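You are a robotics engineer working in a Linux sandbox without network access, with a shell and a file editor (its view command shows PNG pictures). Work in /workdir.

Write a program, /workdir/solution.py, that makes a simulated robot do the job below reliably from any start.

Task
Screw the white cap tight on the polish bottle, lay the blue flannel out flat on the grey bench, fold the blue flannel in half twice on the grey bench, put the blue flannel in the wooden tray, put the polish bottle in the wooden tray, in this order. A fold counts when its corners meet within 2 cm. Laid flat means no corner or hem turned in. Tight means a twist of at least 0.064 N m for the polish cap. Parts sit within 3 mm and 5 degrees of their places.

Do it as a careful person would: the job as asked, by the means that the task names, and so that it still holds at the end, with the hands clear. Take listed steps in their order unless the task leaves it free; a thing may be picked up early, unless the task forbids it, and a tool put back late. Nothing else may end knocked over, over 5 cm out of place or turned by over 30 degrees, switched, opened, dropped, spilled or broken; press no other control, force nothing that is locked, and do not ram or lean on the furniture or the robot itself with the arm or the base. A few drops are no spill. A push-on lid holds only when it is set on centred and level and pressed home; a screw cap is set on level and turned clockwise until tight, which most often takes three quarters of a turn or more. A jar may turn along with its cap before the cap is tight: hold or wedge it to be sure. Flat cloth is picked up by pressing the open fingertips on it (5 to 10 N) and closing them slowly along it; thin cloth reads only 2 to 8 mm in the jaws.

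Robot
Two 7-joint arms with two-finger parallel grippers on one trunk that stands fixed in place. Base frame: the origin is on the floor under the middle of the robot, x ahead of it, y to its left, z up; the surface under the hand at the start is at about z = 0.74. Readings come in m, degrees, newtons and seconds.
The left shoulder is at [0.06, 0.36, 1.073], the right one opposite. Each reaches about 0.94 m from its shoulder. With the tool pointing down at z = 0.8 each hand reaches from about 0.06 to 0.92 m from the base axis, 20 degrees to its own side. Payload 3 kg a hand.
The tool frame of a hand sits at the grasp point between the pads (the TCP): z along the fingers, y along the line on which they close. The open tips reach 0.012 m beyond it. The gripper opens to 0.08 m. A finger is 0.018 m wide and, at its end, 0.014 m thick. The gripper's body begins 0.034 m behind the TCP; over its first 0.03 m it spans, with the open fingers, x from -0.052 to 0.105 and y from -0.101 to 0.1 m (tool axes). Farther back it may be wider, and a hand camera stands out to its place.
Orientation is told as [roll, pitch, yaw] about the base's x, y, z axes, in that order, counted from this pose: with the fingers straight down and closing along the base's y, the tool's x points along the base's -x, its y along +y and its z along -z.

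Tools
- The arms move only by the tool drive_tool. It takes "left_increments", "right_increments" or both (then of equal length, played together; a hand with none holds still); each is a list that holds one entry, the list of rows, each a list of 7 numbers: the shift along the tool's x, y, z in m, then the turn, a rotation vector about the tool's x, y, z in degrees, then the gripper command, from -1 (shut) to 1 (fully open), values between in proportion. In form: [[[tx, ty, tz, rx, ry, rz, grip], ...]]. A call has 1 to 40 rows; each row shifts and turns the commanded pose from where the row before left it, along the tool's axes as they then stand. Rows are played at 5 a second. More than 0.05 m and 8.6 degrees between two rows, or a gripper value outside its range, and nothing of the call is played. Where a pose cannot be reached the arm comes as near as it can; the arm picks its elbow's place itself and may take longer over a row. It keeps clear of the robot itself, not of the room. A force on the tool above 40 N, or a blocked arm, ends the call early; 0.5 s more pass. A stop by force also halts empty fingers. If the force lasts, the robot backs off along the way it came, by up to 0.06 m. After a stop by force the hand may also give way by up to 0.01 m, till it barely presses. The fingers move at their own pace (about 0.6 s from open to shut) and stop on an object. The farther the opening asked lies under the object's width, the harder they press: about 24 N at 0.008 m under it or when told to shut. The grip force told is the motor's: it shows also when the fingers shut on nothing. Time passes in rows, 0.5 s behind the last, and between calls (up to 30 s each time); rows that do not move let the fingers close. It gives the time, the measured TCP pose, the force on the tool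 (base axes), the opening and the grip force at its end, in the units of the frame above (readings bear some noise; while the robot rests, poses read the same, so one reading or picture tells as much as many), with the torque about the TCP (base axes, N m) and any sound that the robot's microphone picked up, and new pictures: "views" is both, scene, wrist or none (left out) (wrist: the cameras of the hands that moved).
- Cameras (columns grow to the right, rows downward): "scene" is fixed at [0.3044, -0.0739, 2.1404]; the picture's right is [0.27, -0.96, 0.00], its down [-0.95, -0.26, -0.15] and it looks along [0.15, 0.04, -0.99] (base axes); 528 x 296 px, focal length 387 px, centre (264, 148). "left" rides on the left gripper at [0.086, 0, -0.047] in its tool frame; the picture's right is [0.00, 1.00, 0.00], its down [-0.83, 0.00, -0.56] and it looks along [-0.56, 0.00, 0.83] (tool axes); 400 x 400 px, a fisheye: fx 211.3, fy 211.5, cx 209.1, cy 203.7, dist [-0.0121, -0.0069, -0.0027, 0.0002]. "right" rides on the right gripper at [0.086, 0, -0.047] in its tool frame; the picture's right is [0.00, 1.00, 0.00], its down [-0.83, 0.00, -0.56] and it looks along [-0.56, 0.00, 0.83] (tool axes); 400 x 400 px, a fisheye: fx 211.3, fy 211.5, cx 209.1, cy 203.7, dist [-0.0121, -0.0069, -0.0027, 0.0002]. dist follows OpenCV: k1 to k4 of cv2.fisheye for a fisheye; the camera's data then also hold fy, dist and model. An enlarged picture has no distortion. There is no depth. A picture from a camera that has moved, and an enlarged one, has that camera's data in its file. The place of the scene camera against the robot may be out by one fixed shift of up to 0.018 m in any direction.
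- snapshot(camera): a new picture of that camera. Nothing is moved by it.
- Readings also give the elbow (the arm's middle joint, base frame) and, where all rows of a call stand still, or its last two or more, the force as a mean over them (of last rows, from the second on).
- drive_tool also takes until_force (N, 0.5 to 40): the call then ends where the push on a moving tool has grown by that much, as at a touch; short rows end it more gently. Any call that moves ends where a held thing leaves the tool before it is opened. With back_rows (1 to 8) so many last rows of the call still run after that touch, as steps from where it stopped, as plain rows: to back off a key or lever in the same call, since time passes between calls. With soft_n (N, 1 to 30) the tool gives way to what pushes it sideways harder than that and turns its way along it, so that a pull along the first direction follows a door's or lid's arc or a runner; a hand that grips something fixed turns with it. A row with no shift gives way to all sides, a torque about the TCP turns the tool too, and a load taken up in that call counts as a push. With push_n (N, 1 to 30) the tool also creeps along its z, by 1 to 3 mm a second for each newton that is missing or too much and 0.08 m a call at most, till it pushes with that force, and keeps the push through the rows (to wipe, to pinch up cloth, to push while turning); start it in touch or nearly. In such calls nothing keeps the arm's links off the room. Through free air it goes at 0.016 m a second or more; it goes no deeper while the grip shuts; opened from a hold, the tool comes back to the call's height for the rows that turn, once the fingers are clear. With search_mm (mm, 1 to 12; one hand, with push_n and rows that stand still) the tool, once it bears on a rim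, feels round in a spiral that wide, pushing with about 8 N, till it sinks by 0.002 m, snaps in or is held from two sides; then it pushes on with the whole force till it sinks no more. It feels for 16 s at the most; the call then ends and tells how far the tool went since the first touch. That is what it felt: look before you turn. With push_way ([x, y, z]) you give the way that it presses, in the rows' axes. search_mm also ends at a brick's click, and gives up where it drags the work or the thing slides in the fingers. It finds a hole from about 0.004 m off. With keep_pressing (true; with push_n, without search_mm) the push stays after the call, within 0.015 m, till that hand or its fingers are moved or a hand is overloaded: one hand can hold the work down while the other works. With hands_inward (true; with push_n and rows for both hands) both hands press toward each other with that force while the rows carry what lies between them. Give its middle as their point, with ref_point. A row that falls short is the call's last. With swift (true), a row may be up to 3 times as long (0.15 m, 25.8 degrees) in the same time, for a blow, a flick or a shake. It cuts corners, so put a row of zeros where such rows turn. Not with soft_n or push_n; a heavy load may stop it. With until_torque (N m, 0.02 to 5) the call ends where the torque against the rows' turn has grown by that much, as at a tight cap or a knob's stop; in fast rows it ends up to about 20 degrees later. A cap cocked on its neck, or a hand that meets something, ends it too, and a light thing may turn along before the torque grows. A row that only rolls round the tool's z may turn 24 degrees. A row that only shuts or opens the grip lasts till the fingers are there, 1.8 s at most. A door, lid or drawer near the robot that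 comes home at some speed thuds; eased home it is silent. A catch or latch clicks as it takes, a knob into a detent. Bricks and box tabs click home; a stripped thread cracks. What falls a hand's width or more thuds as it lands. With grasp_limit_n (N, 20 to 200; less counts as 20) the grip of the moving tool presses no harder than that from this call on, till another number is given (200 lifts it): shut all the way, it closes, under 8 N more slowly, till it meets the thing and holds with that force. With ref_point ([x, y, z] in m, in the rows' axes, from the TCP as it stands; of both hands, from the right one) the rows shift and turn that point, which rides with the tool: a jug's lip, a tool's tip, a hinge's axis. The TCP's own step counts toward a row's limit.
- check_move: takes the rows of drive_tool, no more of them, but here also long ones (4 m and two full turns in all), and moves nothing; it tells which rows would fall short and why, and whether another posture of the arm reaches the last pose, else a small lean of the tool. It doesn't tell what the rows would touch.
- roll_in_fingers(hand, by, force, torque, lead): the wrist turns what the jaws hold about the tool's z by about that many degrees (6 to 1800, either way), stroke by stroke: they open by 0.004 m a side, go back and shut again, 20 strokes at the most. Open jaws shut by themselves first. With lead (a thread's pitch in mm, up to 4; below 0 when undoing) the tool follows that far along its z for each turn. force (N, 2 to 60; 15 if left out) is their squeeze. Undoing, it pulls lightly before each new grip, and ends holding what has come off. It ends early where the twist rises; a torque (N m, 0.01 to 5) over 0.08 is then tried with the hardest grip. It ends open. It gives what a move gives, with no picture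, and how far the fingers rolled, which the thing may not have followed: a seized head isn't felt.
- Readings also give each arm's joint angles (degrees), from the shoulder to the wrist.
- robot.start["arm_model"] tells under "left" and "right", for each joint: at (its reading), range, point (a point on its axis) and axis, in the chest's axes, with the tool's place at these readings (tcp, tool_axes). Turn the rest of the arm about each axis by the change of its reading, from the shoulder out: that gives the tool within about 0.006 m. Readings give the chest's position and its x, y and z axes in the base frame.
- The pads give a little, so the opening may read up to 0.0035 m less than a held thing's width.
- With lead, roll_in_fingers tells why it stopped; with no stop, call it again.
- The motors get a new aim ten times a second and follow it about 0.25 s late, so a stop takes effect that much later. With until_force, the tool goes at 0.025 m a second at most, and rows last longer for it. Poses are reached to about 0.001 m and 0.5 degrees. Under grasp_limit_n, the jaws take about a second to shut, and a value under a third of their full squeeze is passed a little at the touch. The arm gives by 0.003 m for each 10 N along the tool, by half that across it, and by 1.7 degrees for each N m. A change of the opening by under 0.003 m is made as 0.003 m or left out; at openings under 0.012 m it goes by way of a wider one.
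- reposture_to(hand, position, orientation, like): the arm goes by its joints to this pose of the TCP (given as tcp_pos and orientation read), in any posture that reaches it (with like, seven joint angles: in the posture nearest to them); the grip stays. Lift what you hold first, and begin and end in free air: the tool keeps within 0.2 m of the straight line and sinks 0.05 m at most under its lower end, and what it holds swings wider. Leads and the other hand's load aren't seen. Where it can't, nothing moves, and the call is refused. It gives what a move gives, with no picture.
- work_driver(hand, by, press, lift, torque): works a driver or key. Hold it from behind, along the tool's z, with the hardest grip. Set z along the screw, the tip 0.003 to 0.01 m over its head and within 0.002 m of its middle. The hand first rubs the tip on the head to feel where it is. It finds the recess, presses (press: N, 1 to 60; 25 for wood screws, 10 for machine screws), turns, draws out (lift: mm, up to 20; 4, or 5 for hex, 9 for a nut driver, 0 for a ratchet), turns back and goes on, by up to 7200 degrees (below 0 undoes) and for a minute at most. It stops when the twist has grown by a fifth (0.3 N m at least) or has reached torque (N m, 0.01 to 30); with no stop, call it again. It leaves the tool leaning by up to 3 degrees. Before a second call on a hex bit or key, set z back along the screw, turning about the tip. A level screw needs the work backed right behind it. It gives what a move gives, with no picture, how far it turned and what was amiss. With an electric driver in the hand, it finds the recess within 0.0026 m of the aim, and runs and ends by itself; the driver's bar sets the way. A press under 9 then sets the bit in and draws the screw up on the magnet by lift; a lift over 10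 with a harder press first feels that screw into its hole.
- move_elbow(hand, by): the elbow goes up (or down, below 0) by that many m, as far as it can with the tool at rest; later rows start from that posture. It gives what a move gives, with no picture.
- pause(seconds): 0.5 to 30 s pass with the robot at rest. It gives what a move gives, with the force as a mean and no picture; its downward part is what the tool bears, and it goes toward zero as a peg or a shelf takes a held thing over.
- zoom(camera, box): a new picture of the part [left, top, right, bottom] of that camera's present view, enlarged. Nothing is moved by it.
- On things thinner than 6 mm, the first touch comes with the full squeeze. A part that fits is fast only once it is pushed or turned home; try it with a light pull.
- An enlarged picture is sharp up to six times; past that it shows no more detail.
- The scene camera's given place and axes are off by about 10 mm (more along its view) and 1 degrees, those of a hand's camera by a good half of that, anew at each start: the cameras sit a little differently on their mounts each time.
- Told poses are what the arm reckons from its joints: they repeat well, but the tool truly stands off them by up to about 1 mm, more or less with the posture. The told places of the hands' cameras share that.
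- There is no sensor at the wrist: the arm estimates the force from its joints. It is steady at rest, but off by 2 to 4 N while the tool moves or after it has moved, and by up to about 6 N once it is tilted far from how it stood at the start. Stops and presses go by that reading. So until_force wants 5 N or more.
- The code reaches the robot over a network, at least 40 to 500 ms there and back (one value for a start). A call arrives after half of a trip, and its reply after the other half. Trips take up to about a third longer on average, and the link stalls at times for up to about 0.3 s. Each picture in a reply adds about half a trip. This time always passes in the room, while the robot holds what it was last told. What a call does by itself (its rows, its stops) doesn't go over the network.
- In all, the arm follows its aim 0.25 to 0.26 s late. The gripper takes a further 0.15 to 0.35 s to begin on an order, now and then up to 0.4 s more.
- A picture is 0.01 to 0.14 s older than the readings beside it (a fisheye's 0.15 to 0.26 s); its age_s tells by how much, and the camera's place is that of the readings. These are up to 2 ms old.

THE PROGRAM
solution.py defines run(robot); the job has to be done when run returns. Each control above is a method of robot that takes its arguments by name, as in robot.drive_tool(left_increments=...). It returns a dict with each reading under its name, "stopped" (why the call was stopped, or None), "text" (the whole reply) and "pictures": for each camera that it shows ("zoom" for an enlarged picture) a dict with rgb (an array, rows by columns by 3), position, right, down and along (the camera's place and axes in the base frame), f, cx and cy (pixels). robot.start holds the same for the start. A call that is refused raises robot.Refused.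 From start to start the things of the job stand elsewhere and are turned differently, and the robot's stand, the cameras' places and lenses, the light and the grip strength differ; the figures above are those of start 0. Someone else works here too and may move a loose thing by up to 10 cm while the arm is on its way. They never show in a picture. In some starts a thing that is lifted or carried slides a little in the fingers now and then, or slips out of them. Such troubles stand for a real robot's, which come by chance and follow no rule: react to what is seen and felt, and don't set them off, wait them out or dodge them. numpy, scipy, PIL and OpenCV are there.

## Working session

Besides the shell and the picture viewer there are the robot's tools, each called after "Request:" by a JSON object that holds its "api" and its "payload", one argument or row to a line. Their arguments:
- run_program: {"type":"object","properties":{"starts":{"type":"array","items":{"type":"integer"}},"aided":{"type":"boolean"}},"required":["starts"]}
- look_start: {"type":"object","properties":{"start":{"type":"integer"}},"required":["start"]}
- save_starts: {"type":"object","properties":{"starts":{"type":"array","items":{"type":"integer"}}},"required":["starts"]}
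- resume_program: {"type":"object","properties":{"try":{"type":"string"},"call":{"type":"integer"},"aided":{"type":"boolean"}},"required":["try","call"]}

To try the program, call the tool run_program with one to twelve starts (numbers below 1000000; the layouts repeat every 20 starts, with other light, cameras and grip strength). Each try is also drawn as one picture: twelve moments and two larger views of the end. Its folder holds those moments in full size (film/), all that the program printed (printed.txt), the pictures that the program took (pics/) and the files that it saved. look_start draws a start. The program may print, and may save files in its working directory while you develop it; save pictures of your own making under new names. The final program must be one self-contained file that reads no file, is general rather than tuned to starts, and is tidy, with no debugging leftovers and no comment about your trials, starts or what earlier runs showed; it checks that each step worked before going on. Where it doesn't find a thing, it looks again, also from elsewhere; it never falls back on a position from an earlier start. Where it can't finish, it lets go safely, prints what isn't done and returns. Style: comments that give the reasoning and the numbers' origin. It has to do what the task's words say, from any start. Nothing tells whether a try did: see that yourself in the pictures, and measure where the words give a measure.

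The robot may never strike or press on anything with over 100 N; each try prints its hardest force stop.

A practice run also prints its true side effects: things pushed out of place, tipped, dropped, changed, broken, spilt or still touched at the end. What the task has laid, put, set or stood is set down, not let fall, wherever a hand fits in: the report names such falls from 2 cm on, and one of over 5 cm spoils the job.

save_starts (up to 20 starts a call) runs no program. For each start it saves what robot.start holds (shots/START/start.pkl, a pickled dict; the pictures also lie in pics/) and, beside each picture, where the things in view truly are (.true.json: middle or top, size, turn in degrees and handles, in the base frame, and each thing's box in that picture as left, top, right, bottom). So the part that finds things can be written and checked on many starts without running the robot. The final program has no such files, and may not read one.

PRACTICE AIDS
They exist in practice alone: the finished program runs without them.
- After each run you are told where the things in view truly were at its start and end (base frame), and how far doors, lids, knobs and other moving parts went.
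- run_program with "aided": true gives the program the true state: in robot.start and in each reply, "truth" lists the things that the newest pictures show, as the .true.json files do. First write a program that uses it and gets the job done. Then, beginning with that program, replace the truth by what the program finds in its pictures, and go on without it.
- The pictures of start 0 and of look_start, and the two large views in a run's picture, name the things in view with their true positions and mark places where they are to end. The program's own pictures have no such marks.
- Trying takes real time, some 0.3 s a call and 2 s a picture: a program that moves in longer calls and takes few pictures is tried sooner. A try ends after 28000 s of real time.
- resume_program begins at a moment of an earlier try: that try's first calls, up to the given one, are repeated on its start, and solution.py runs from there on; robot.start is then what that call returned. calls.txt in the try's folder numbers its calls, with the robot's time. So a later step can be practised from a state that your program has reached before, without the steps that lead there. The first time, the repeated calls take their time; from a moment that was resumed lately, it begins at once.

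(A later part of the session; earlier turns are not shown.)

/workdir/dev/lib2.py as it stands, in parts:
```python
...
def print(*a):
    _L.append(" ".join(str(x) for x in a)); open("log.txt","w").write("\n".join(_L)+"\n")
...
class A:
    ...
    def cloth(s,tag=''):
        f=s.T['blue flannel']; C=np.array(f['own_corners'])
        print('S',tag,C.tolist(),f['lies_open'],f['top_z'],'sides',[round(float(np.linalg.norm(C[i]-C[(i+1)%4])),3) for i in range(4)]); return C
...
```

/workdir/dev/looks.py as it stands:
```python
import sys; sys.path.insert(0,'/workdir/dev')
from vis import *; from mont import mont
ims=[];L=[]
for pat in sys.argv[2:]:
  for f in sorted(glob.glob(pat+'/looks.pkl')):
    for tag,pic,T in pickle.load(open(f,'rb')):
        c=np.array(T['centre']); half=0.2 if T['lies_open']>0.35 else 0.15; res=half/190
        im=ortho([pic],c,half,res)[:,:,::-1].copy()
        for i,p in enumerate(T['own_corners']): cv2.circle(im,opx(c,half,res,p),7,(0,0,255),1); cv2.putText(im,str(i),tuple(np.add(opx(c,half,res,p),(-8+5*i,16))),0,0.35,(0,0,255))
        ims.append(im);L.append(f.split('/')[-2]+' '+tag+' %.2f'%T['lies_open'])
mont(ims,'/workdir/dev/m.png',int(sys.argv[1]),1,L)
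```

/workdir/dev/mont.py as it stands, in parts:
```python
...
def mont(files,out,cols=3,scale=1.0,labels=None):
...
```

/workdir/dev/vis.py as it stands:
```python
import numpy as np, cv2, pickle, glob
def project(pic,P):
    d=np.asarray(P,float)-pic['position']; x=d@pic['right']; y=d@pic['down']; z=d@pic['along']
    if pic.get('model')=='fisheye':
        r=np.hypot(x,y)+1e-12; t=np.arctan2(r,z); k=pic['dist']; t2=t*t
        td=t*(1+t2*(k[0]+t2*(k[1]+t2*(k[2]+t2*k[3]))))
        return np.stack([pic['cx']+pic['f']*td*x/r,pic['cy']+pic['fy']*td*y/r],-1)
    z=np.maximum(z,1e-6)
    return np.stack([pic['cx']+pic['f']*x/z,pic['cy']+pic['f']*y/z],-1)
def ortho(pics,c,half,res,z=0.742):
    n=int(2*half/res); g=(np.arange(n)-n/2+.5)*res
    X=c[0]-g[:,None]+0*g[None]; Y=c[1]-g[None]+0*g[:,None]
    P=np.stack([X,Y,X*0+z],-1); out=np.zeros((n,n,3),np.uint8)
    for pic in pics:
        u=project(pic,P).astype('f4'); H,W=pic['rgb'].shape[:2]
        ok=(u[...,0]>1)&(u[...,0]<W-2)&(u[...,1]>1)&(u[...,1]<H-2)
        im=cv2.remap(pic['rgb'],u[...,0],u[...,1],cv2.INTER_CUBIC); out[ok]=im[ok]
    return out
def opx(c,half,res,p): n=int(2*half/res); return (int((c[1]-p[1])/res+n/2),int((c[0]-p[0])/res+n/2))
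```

Request:
{"api": "resume_program", "payload": {
  "try": "runs/015_start109",
  "call": 10,
  "aided": true
}}

```text
start 109: the program ran to its end; ended at 74 s after 10 calls; force stops 0; side effects: none; picture: runs/018_start109/film.png
truly, at the start (base frame, m): polish bottle middle [0.488, 0.132, 0.792], turned -23.0 degrees; polish cap middle [0.476, 0.044, 0.748], turned -137.0 degrees; blue flannel middle [0.569, -0.317, 0.759], its own corners [[0.478, -0.306, 0.741], [0.571, -0.332, 0.741], [0.722, -0.343, 0.741], [0.52, -0.198, 0.744]], 30% lying open; grey bench top [0.795, 0.168, 0.74], turned -90.0 degrees; care tray top [0.721, 0.029, 0.745], turned -92.0 degrees; black power plug middle [0.563, 0.238, 0.745], turned -170.0 degrees; white power plug middle [0.513, 0.231, 0.745], turned -168.0 degrees; orange patch plug middle [0.463, 0.272, 0.746], turned -160.0 degrees; white power lead middle [0.513, 0.34, 0.742]; wooden tray middle [0.721, 0.029, 0.752], turned -92.0 degrees; black power lead middle [0.563, 0.39, 0.742]; orange patch lead middle [0.463, 0.375, 0.743]; blue patch plug middle [0.413, 0.355, 0.746], turned -162.0 degrees
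truly, at the end (base frame, m): polish bottle middle [0.488, 0.132, 0.792], turned -23.0 degrees; polish cap middle [0.476, 0.044, 0.748], turned -137.0 degrees; blue flannel middle [0.665, -0.294, 0.744], its own corners [[0.502, -0.269, 0.741], [0.743, -0.409, 0.744], [0.801, -0.425, 0.747], [0.775, -0.12, 0.743]], 56% lying open; grey bench top [0.795, 0.168, 0.74], turned -90.0 degrees; care tray top [0.722, 0.06, 0.745], turned -93.0 degrees; orange patch plug middle [0.463, 0.272, 0.746], turned -160.0 degrees; white power plug middle [0.513, 0.231, 0.745], turned -168.0 degrees; blue patch plug middle [0.413, 0.355, 0.746], turned -162.0 degrees; black power plug middle [0.563, 0.238, 0.745], turned -170.0 degrees; white power lead middle [0.513, 0.34, 0.742]; orange patch lead middle [0.463, 0.375, 0.743]; black power lead middle [0.563, 0.39, 0.742]; orange patch plug middle [0.463, 0.478, 0.746], turned -160.0 degrees; white power plug middle [0.513, 0.449, 0.745], turned -167.0 degrees; blue patch lead middle [0.413, 0.535, 0.743]; black power plug middle [0.513, 0.528, 0.745], turned -170.0 degrees
```

```bash
cd /workdir; for d in runs/01[6-8]*; do echo == $d; ls -l --time-style=full-iso $d/film.png | cut -c30-70; cut -c1-250 $d/log.txt | grep -vE "^(above|look)"; done; python3 dev/looks.py 3 'runs/01[6-8]*'
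```

```text
== runs/016_start9
494 1970-01-01 00:00:00.000000000 +0000 r
S start [[0.374, -0.115, 0.741], [0.377, -0.432, 0.741], [0.771, -0.427, 0.746], [0.748, -0.132, 0.769]] 0.97 0.769 sides [0.317, 0.394, 0.297, 0.375]
variant 0 38.2
pinch t 44.3 sim 2.9 real 11 l [0.416, -0.13, 0.756] [-91, 0, 0] err[-1, -1, -2] w0.0010 F[-3.6, -1.8, 8.7]  
pinch t 51.1 sim 2.9 real 13 r [0.419, -0.419, 0.757] [89, 0, 0] err[1, 1, -2] w0.0000 F[-0.4, -0.9, 2.1]  
off {'left': array([ 0.0412, -0.0158]), 'right': array([0.0429, 0.0141])}
fold t 55.9 sim 4.8 real 12 l [0.706, -0.147, 0.768] [-91, 6, -5] err[0, 2, -5] w0.0003 F[1.0, 0.3, 0.3] r [0.729, -0.412, 0.768] [89, 0, 0] err[0, 1, -2] w0.0000 F[-2.4, -0.2, 1.7]  
S held [[0.376, -0.118, 0.741], [0.375, -0.427, 0.741], [0.769, -0.43, 0.744], [0.748, -0.137, 0.771]] 0.96 0.771 sides [0.309, 0.394, 0.295, 0.374]
open t 57.8 sim 1.9 real 8 l [0.706, -0.144, 0.763] [-91, 6, -4] err[0, 0, 0] w0.0302 F[0.0, -0.2, 0.7] r [0.728, -0.411, 0.766] [89, 0, 0] err[0, 0, 0] w0.0300 F[-2.4, -0.2, 1.8]  
S opened [[0.377, -0.114, 0.741], [0.375, -0.427, 0.741], [0.769, -0.431, 0.745], [0.76, -0.133, 0.762]] 0.98 0.762 sides [0.313, 0.394, 0.299, 0.384]
wipe t 61.2 sim 3.4 real 11 l [0.766, -0.147, 0.85] [-91, 17, -12] err[0, 0, 0] w0.0302 F[0.4, -0.7, 0.2] r [0.789, -0.413, 0.85] [89, 0, 0] err[0, 0, 0] w0.0300 F[-2.1, 0.4, 0.0]  
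S fold1 [[0.419, -0.086, 0.741], [0.384, -0.395, 0.741], [0.773, -0.445, 0.745], [0.792, -0.15, 0.767]] 0.98 0.767 sides [0.311, 0.392, 0.296, 0.379]
gaps [-373.0, 64.0, -26.0] [-389.0, 50.0, -4.0]
== runs/017_start49
016 1970-01-01 00:00:00.000000000 +0000 r
S start [[0.396, -0.096, 0.741], [0.378, -0.412, 0.741], [0.763, -0.438, 0.751], [0.774, -0.131, 0.753]] 0.96 0.756 sides [0.317, 0.386, 0.307, 0.38]
variant 1 41.6
pinch t 48.0 sim 3.0 real 12 l [0.426, -0.131, 0.754] [-140, 0, 0] err[0, 0, 0] w0.0000 F[0.2, 2.0, 8.6]  
pinch t 52.8 sim 1.3 real 7 r [0.413, -0.382, 0.756] [130, 0, 0] err[-11, -10, -2] w0.0251 F[-1.0, 1.4, 1.7] stopped in row 4 (right hand): the force on the tool passed its limit  stops so far: 1, the hardest at 40 N
off {'left': array([ 0.0296, -0.0348]), 'right': array([0.0241, 0.0197])}
fold t 57.5 sim 4.7 real 11 l [0.739, -0.161, 0.768] [-140, 17, -13] err[0, -1, 2] w0.0000 F[-0.5, -0.9, 3.6] r [0.742, -0.415, 0.768] [130, 0, 0] err[1, 0, 0] w0.0000 F[-0.6, 1.1, -2.7]  stops so far: 1, the hardest at 40 N
S held [[0.4, -0.104, 0.741], [0.376, -0.408, 0.741], [0.763, -0.438, 0.751], [0.777, -0.131, 0.752]] 0.97 0.755 sides [0.305, 0.388, 0.307, 0.378]
open t 59.5 sim 2.0 real 7 l [0.74, -0.162, 0.77] [-140, 17, -13] err[0, 0, -2] w0.0300 F[0.9, 0.0, 1.0] r [0.743, -0.414, 0.768] [130, 0, 0] err[0, 0, -1] w0.0300 F[-0.2, 1.0, -2.6]  stops so far: 1, the hardest at 40 N
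S opened [[0.4, -0.104, 0.741], [0.376, -0.408, 0.741], [0.763, -0.438, 0.75], [0.776, -0.127, 0.751]] 0.98 0.751 sides [0.305, 0.388, 0.311, 0.377]
wipe t 60.6 sim 1.1 real 6 l [0.799, -0.165, 0.85] [-140, 32, -23] err[-54, 5, -83] w0.0300 F[1.1, 0.5, 1.5] r [0.802, -0.42, 0.85] [130, 0, 0] err[-53, 5, -83] w0.0300 F[-2.0, 0.6, -2.2] stopped in row 2 (left hand): the force on the tool passed its
S fold1 [[0.4, -0.104, 0.741], [0.376, -0.408, 0.741], [0.763, -0.438, 0.75], [0.78, -0.129, 0.75]] 0.98 0.75 sides [0.305, 0.388, 0.309, 0.381]
gaps [-380.0, 25.0, -9.0] [-387.0, 30.0, -9.0]
== runs/018_start109
297 1970-01-01 00:00:00.000000000 +0000 r
S start [[0.397, -0.091, 0.741], [0.377, -0.406, 0.741], [0.763, -0.433, 0.748], [0.78, -0.125, 0.745]] 0.97 0.755 sides [0.316, 0.387, 0.308, 0.385]
variant 1 43.7
pinch t 51.3 sim 3.2 real 12 l [0.427, -0.126, 0.754] [-140, 0, 0] err[1, 0, -1] w0.0000 F[-0.2, 1.8, 7.2]  
pinch t 58.3 sim 3.2 real 14 r [0.412, -0.376, 0.756] [130, 0, 0] err[0, 0, -3] w0.0021 F[-4.0, 0.6, 15.1]  
off {'left': array([ 0.0304, -0.0354]), 'right': array([0.0349, 0.0301])}
fold t 63.3 sim 5.0 real 26 l [0.744, -0.155, 0.768] [-139, 17, -13] err[-1, -1, -4] w0.0000 F[0.5, 0.0, 2.0] r [0.733, -0.398, 0.768] [131, 0, 0] err[0, 0, -1] w0.0021 F[1.0, 0.4, 1.4]  
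S held [[0.5, -0.265, 0.741], [0.72, -0.409, 0.744], [0.799, -0.427, 0.748], [0.775, -0.122, 0.748]] 0.57 0.773 sides [0.263, 0.081, 0.306, 0.31]
open t 66.1 sim 2.8 real 14 l [0.744, -0.156, 0.764] [-140, 16, -12] err[0, 0, 0] w0.0300 F[0.5, -0.8, 1.4] r [0.734, -0.397, 0.767] [130, 0, 0] err[0, 0, 0] w0.0302 F[1.1, 0.1, 1.5]  
S opened [[0.5, -0.265, 0.741], [0.718, -0.413, 0.744], [0.799, -0.428, 0.747], [0.773, -0.118, 0.741]] 0.57 0.773 sides [0.264, 0.082, 0.311, 0.31]
wipe t 68.1 sim 2.0 real 10 l [0.804, -0.16, 0.85] [-139, 33, -23] err[-28, 3, -67] w0.0300 F[-5.3, -0.7, 28.1] r [0.793, -0.403, 0.85] [131, 0, 0] err[-21, 2, -85] w0.0302 F[-0.6, 0.6, 0.6]  left hand out of reach, approached as far as the arm can: 
S fold1 [[0.502, -0.269, 0.741], [0.743, -0.409, 0.744], [0.801, -0.425, 0.747], [0.775, -0.12, 0.743]] 0.56 0.772 sides [0.279, 0.06, 0.306, 0.311]
gaps [-273.0, -149.0, -2.0] [-58.0, 16.0, -3.0]
```

View /workdir/dev/m.png

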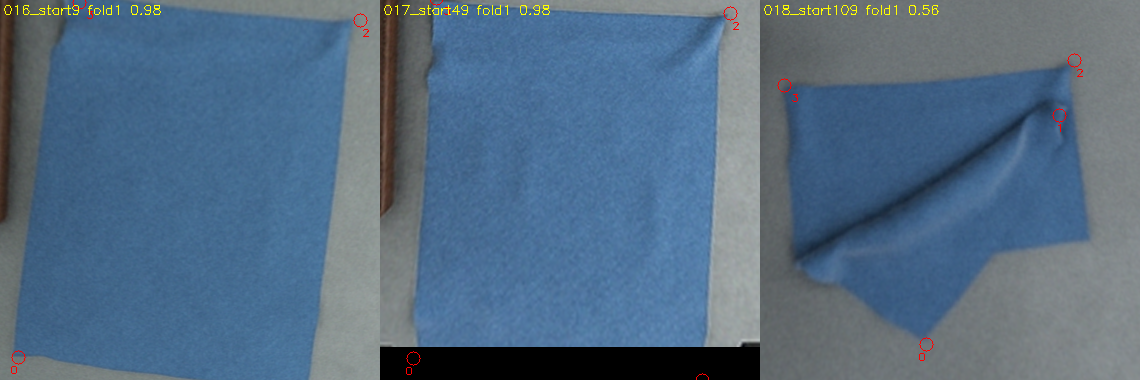

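```bash
cd /workdir; ls runs/018_start109/pics/*.png | xargs -n1 basename | tr '\n' ' '; python3 - <<'E'
import cv2,glob,sys
sys.path.insert(0,'dev'); from mont import mont
fs=[sorted(glob.glob(f'runs/{r}/pics/*_{h}.png'))[k] for r,h,k in [('016_start9','left',-4),('016_start9','right',-4),('017_start49','left',-4),('017_start49','right',-4),('018_start109','left',-4),('018_start109','right',-4),('018_start109','right',-3),('018_start109','right',-2)]]
mont([cv2.imread(f)[170:370,100:320] for f in fs],'dev/m.png',4,1.5,[f[5:17]+f[-14:-4] for f in fs])
E
grep -h -A3 "passed its limit" runs/017_start49/calls.txt runs/017_start49/printed.txt | head
```

```text
018_right.png 020_left.png 023_right.png 025_left.png 025_right.png 026_left.png 026_right.png 028_left.png 028_right.png 031_zoom.png 
```

View /workdir/dev/m.png

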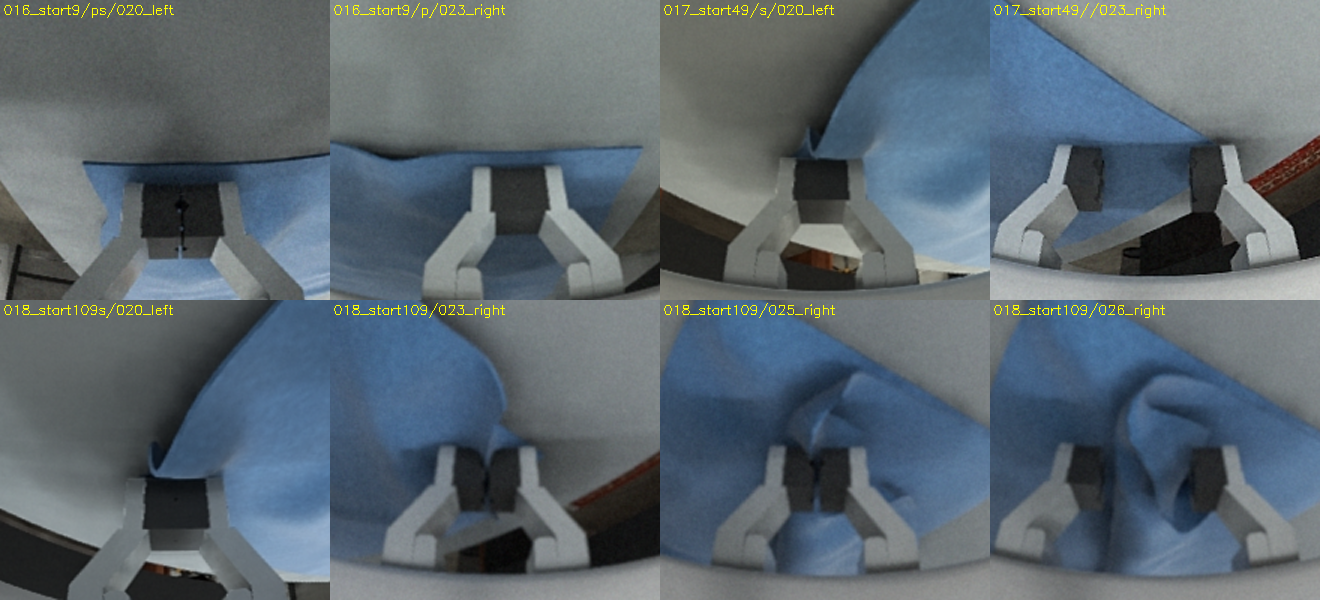

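```bash
cd /workdir; python3 - <<'E'
import cv2,glob,sys,pickle,numpy as np
sys.path.insert(0,'dev'); from mont import mont; from vis import *
ims=[]
for s in (20,21,22,23):
    d=pickle.load(open(f'runs/011_start{s}/data.pkl','rb'))
    p=d['v1']['pictures']['right']; r=d['v1']
    from scipy.spatial.transform import Rotation as Rot
    R=Rot.from_euler('xyz',r['right_orientation'],degrees=True).as_matrix()@np.diag([-1.,1,-1]); t=np.array(r['right_tcp_pos'])
    im=cv2.resize(p['rgb'][230:380,60:360,::-1],None,fx=2.2,fy=2.2,interpolation=cv2.INTER_CUBIC)
    for sy in(-1,1):
        for x in(-.009,.009):
            for z in (.012,-.012):
                u=project(p,t+R@[x,sy*.04,z]); cv2.circle(im,(int((u[0]-60)*2.2),int((u[1]-230)*2.2)),2,(0,0,255),-1)
    ims.append(im); print(p['f'],p['cx'],p['cy'],R.T@(p['position']-t),R.T@p['along'])
mont(ims,'dev/m.png',2,1)
E
```

```text
211.3 209.1 203.7 [ 0.08449993 -0.00045831 -0.04771384] [-5.60208468e-01  1.84099901e-05  8.28413907e-01]
211.3 209.1 203.7 [ 0.08730055  0.0005633  -0.04699987] [-5.61790559e-01  3.31766373e-04  8.27268830e-01]
211.3 209.1 203.7 [ 0.08691909 -0.00061122 -0.04702242] [-5.64750336e-01 -2.26062852e-04  8.25277249e-01]
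211.3 209.1 203.7 [ 0.0860521   0.00138326 -0.04735623] [-5.62597040e-01 -2.96488032e-04  8.26732298e-01]
```

View /workdir/dev/m.png

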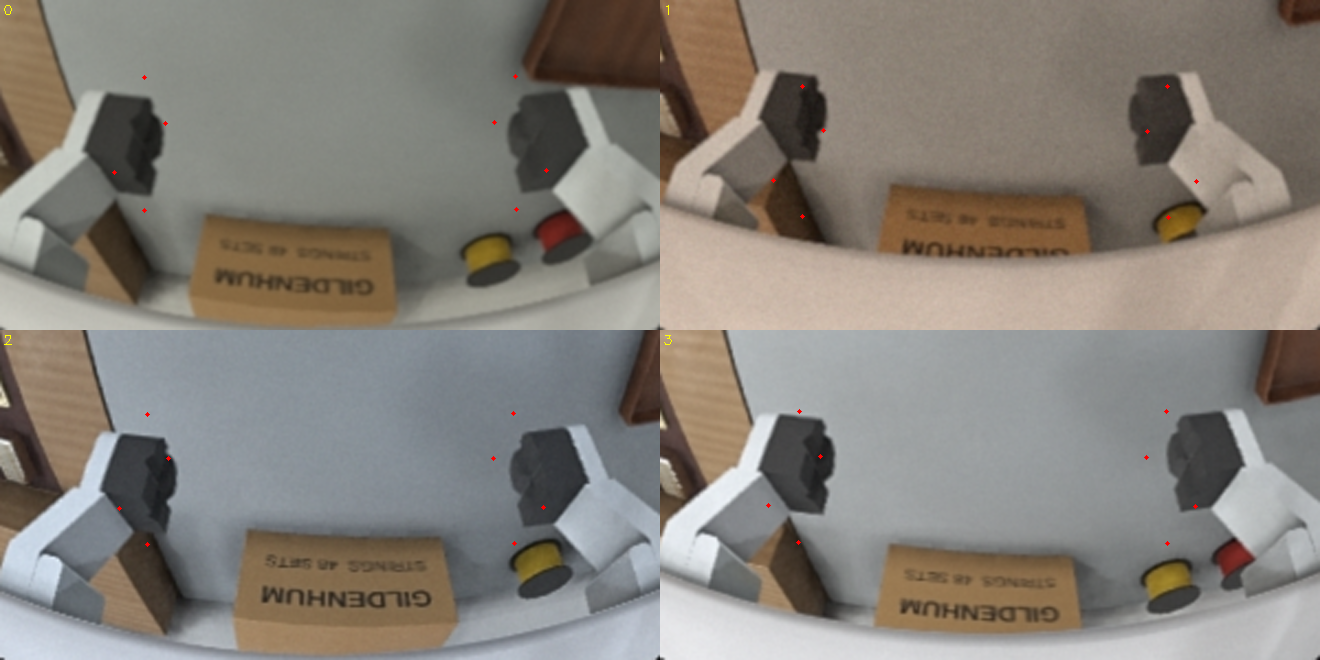

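```bash
cd /workdir; cat > dev/cal.py <<'E'
import cv2,glob,sys,pickle,numpy as np
sys.path.insert(0,'dev'); from mont import mont; from vis import *
from scipy.spatial.transform import Rotation as Rot
from scipy.optimize import least_squares
def tool(r,h): return np.array(r[h+'_tcp_pos']),Rot.from_euler('xyz',r[h+'_orientation'],degrees=True).as_matrix()@np.diag([-1.,1,-1])
def pads(pics,t,R,dbg=None):
    g=np.max([cv2.GaussianBlur(p['rgb'].mean(2),(0,0),0.7)/np.median(p['rgb'][100:300,100:300]) for p in pics],0); out=[]
    for sy in(-1,1):
        u=project(pics[-1],t+R@[0,sy*.043,0.003]); x0,y0=int(u[0])-45,int(u[1])-45
        w=cv2.resize(g[y0:y0+90,x0:x0+90],None,fx=4,fy=4,interpolation=cv2.INTER_CUBIC)
        lo=np.percentile(w,4); hi=np.median(w); m=(w<lo+0.55*(hi-lo)).astype('u1')
        m=cv2.morphologyEx(m,cv2.MORPH_OPEN,cv2.getStructuringElement(cv2.MORPH_ELLIPSE,(25,25)))
        n,lab,st,cen=cv2.connectedComponentsWithStats(m); k=1+np.argmax(st[1:,4]/(1+((cen[1:]-180)**2).sum(1)/100**2))
        ys,xs=np.nonzero(lab==k); top=np.percentile(ys,2); sel=ys<top+4*26
        inner=np.percentile(xs[sel],98 if sy<0 else 2)
        out.append([x0+(inner+.5)/4-.5,y0+(top+.5)/4-.5])
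        if dbg is not None:
            im=cv2.cvtColor(np.clip(w*140,0,255).astype('u1'),8); cv2.drawContours(im,cv2.findContours((lab==k).astype('u1'),0,1)[0],-1,(0,0,255)); cv2.circle(im,(int(inner),int(top)),4,(0,255,0),-1); dbg.append(im)
    return np.array(out)
def ray(pic,u):
    a=np.array([(u[0]-pic['cx'])/pic['f'],(u[1]-pic['cy'])/pic.get('fy',pic['f'])])
    if pic.get('model')=='fisheye':
        td=np.linalg.norm(a); t=td; k=pic['dist']
        for i in range(8): t=td/(1+t*t*(k[0]+t*t*(k[1]+t*t*(k[2]+t*t*k[3]))))
        a=a/td*np.tan(t)
    return a[0]*pic['right']+a[1]*pic['down']+pic['along']
if __name__=='__main__':
    dbg=[]; D=[]
    for s in range(20,30):
        d=pickle.load(open(f'runs/011_start{s}/data.pkl','rb'))
        t,R=tool(d['v1'],'right'); p=d['v1']['pictures']['right']
        U=pads([d['start']['pictures']['right'],d['v2']['pictures']['right'],p],t,R,dbg)
        P=[]
        for u in U:
            v=R.T@ray(p,u); o=R.T@(p['position']-t); P.append(o+v*(0.011-o[2])/v[2])
        print(s,U.round(1).tolist(),np.round(1000*np.array(P),1).tolist()); D.append(P)
    print(np.mean(D,0))
    mont(dbg,'dev/m.png',7,0.5)
E
python3 dev/cal.py
```

```text
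20 [[132.4, 274.4], [291.6, 272.6]] [[3.4, -37.9, 11.0], [4.1, 39.7, 11.0]]
21 [[134.4, 264.1], [273.6, 264.6]] [[14.9, -33.2, 11.0], [15.1, 29.4, 11.0]]
22 [[138.4, 279.1], [292.9, 275.9]] [[2.0, -35.7, 11.0], [3.7, 41.0, 11.0]]
23 [[137.6, 270.1], [291.6, 268.4]] [[8.7, -32.3, 11.0], [9.2, 40.4, 11.0]]
24 [[123.6, 271.1], [276.4, 272.1]] [[7.9, -41.9, 11.0], [8.6, 31.2, 11.0]]
25 [[123.6, 265.1], [269.1, 267.1]] [[10.6, -41.6, 11.0], [10.7, 26.0, 11.0]]
26 [[125.1, 286.4], [281.9, 286.6]] [[-7.5, -46.1, 11.0], [-6.4, 37.2, 11.0]]
27 [[131.1, 272.6], [298.7, 270.9]] [[3.7, -37.3, 11.0], [4.6, 45.0, 11.0]]
28 [[138.9, 268.6], [284.1, 268.4]] [[10.0, -33.9, 11.0], [10.0, 33.6, 11.0]]
29 [[136.4, 270.9], [289.9, 268.9]] [[8.2, -35.8, 11.0], [9.2, 36.8, 11.0]]
[[ 0.00618553 -0.03756739  0.011     ]
 [ 0.00687172  0.03604812  0.011     ]]
```

View /workdir/dev/m.png

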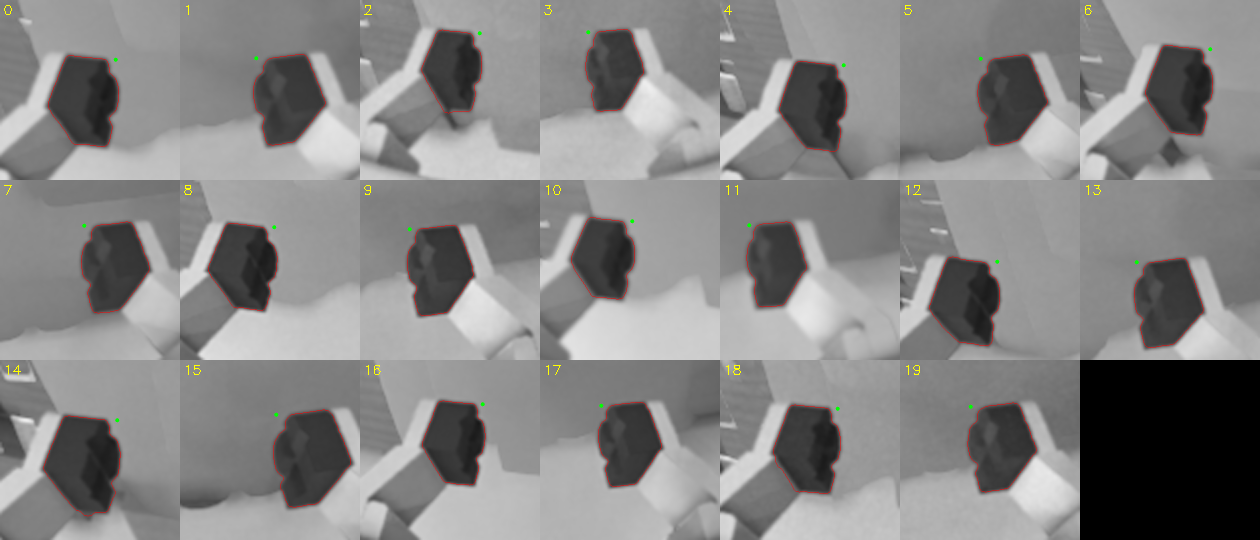

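```bash
cd /workdir; cat > dev/cor.py <<'E'
import sys; sys.path.insert(0,'dev')
from cal import *
def calib(U,pic,t,R,ref):
    def fix(x):
        q=dict(pic); q['position']=pic['position']+R@x[:3]; M=Rot.from_rotvec(pic['along']*x[3]).as_matrix()
        q['right']=M@pic['right']; q['down']=M@pic['down']; return q
    P=np.array([t+R@[ref[0],-ref[1],ref[2]],t+R@[ref[0],ref[1],ref[2]]])
    return least_squares(lambda x:np.r_[(project(fix(x),P)-U).ravel(),x[3]*60],np.zeros(4),x_scale=0.01).x
def apply(pic,R,x):
    q=dict(pic); q['position']=pic['position']+R@x[:3]; M=Rot.from_rotvec(pic['along']*x[3]).as_matrix(); q['right']=M@pic['right']; q['down']=M@pic['down']; return q
def blueness(rgb):
    f=cv2.GaussianBlur(rgb.astype('f4'),(0,0),0.8)+8; return np.log(f[...,2]/f[...,0])
def cloth_mask(im):
    b=blueness(im); ok=im.sum(2)>0
    v=np.clip((b[ok]+0.3)*150,0,255).astype('u1'); th,_=cv2.threshold(v[v>20],0,255,cv2.THRESH_OTSU); th=th/150-0.3
    m=((b>th)&ok).astype('u1'); m=cv2.morphologyEx(m,cv2.MORPH_CLOSE,np.ones((3,3)))
    return max(cv2.findContours(m,cv2.RETR_EXTERNAL,cv2.CHAIN_APPROX_NONE)[0],key=cv2.contourArea)[:,0].astype(float)
def corners(c,arm=24):
    d=np.r_[0,np.cumsum(np.linalg.norm(np.diff(np.r_[c,c[:1]],axis=0),axis=1))]
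    from scipy.ndimage import gaussian_filter1d
    c=gaussian_filter1d(c,1.0,axis=0,mode='wrap'); d=np.r_[0,np.cumsum(np.linalg.norm(np.diff(np.r_[c,c[:1]],axis=0),axis=1))]
    s=np.arange(0,d[-1],1.); c=np.stack([np.interp(s,d,np.r_[c[:,k],c[0,k]]) for k in(0,1)],1); n=len(c)
    a=np.roll(c,arm//2,0)-c; b=np.roll(c,-arm//2,0)-c
    A=np.degrees(np.arctan2(a[:,0]*b[:,1]-a[:,1]*b[:,0],(a*b).sum(1)))%360
    out=[]
    for i in range(n):
        if A[i]<125 and A[i]==A[np.arange(i-10,i+11)%n].min():
            L=[];err=0
            for sg in(-1,1):
                P=c[(i+sg*np.arange(4,arm))%n]; m=P.mean(0); u=np.linalg.svd(P-m)[2][0]; u=u*np.sign(u@(m-c[i])); err=max(err,np.abs((P-m)@[-u[1],u[0]]).max()); L.append((m,u))
            try: k=np.linalg.solve(np.c_[L[0][1],-L[1][1]],L[1][0]-L[0][0])
            except: continue
            tip=L[0][0]+k[0]*L[0][1]; an=np.degrees(np.arccos(L[0][1]@L[1][1])); bis=L[0][1]+L[1][1]
            out.append(dict(tip=tip,bis=bis/np.linalg.norm(bis),an=an,err=err,blunt=np.linalg.norm(c-tip,axis=1).min()))
    return out
if __name__=='__main__':
    ims=[]; data=[]
    for s in range(20,30):
        d=pickle.load(open(f'runs/011_start{s}/data.pkl','rb')); T=d['T']['blue flannel'] if isinstance(d['T'],dict) else None
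        t,R=tool(d['v1'],'right'); p=d['v1']['pictures']['right']
        U=pads([d['start']['pictures']['right'],d['v2']['pictures']['right'],p],t,R)
        x=calib(U,p,t,R,[0.0065,0.0368,0.011]); print(s,(1000*x).round(1),end=' ')
        c=np.array(T['centre'])
        for v,zs in(('v1','z1'),('v2','z2')):
            t,R=tool(d[v],'right'); Z=d[zs]; Z=Z if isinstance(Z,list) else [Z]
            z=Z[0]; z=z['pictures']['zoom'] if 'pictures' in z else z
            im=ortho([apply(z,R,x)],c,0.19,0.001); co=cloth_mask(im); cs=corners(co); o=im[:,:,::-1].copy()
            cv2.polylines(o,[co.astype('i4')],True,(0,255,255))
            for k in cs:
                cv2.line(o,tuple(k['tip'].astype(int)),tuple((k['tip']+20*k['bis']).astype(int)),(0,255,0)); cv2.putText(o,'%d %.1f %.1f'%(k['an'],k['err'],k['blunt']),tuple((k['tip']-[30,8]).astype(int)),0,0.35,(255,255,255))
            for i,q in enumerate(T['own_corners']):
                u=np.array(opx(c,0.19,0.001,q)); cv2.circle(o,tuple(u),4,(0,0,255))
                for k in cs:
                    w=np.array([c[0]-(k['tip'][1]-190+.5)*.001,c[1]-(k['tip'][0]-190+.5)*.001]); e=w-q[:2]
                    if np.linalg.norm(e)<0.012 and q[2]<0.743: print(v,i,(1000*e).round(1),end=' ')
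            if v=='v1': ims.append(o)
        print()
    mont(ims,'dev/m.png',4,0.9)
E
python3 dev/cor.py
```

```text
20 [-1.5 -0.8  3.1  4.6] v1 0 [-4.6  0.9] v1 3 [-1.  -0.1] v2 0 [-4.5  5.6] v2 3 [-0.5 -0.2] 
21 [  4.2   2.3 -10.1   1.5] v1 0 [-3.3 -0.4] v1 2 [1.4 0.3] v1 3 [-2.2 -8.9] v2 0 [-2.4 -2.7] v2 2 [ 1.6 -0.5] v2 3 [-2.  -8.9] 
22 [ 0.2 -2.4  2.4  9.8] v1 2 [3.2 1.2] v2 2 [3.  0.6] 
23 [-1.5 -4.1 -0.7  3.3] v1 2 [-1.2  0.6] v1 3 [0.1 1.9] v2 2 [-1.3 -0.3] v2 3 [-1.1  0.9] 
24 [-1.2  5.4 -0.4  4. ] v1 2 [ 1.3 -0.5] v1 3 [ 1.5 -1.2] v2 2 [ 0.8 -2.1] v2 3 [ 1.  -3.1] 
25 [ 2.5  8.4 -5.2  0.4] v1 0 [ 1.  -2.1] v1 2 [4.2 1.7] v1 3 [0.5 0.9] v2 0 [ 0.1 -9.6] v2 2 [2.2 0.9] v2 3 [-0.1  1. ] 
26 [2.6 4.1 6.8 5.8] v1 0 [-4.3  8.4] v1 2 [-0.3  1.1] v2 2 [-0.5  1. ] 
27 [-6.1 -3.5  6.2  4.9] v1 0 [-2.9  1.5] v1 2 [-2.8  3.8] v1 3 [-2.9  3.9] v2 0 [-3.6  1.3] v2 2 [-2.8  3.4] v2 3 [-3.5  4.8] 
28 [ 3.3  0.1 -5.2  0.6] v1 0 [1.8 3.4] v1 2 [1.9 0.1] v2 2 [ 2.3 -0.6] 
29 [-1.1 -0.5 -0.8  6.1] v1 2 [-1.9  0.1] v2 2 [-1.5  0.1] 
```

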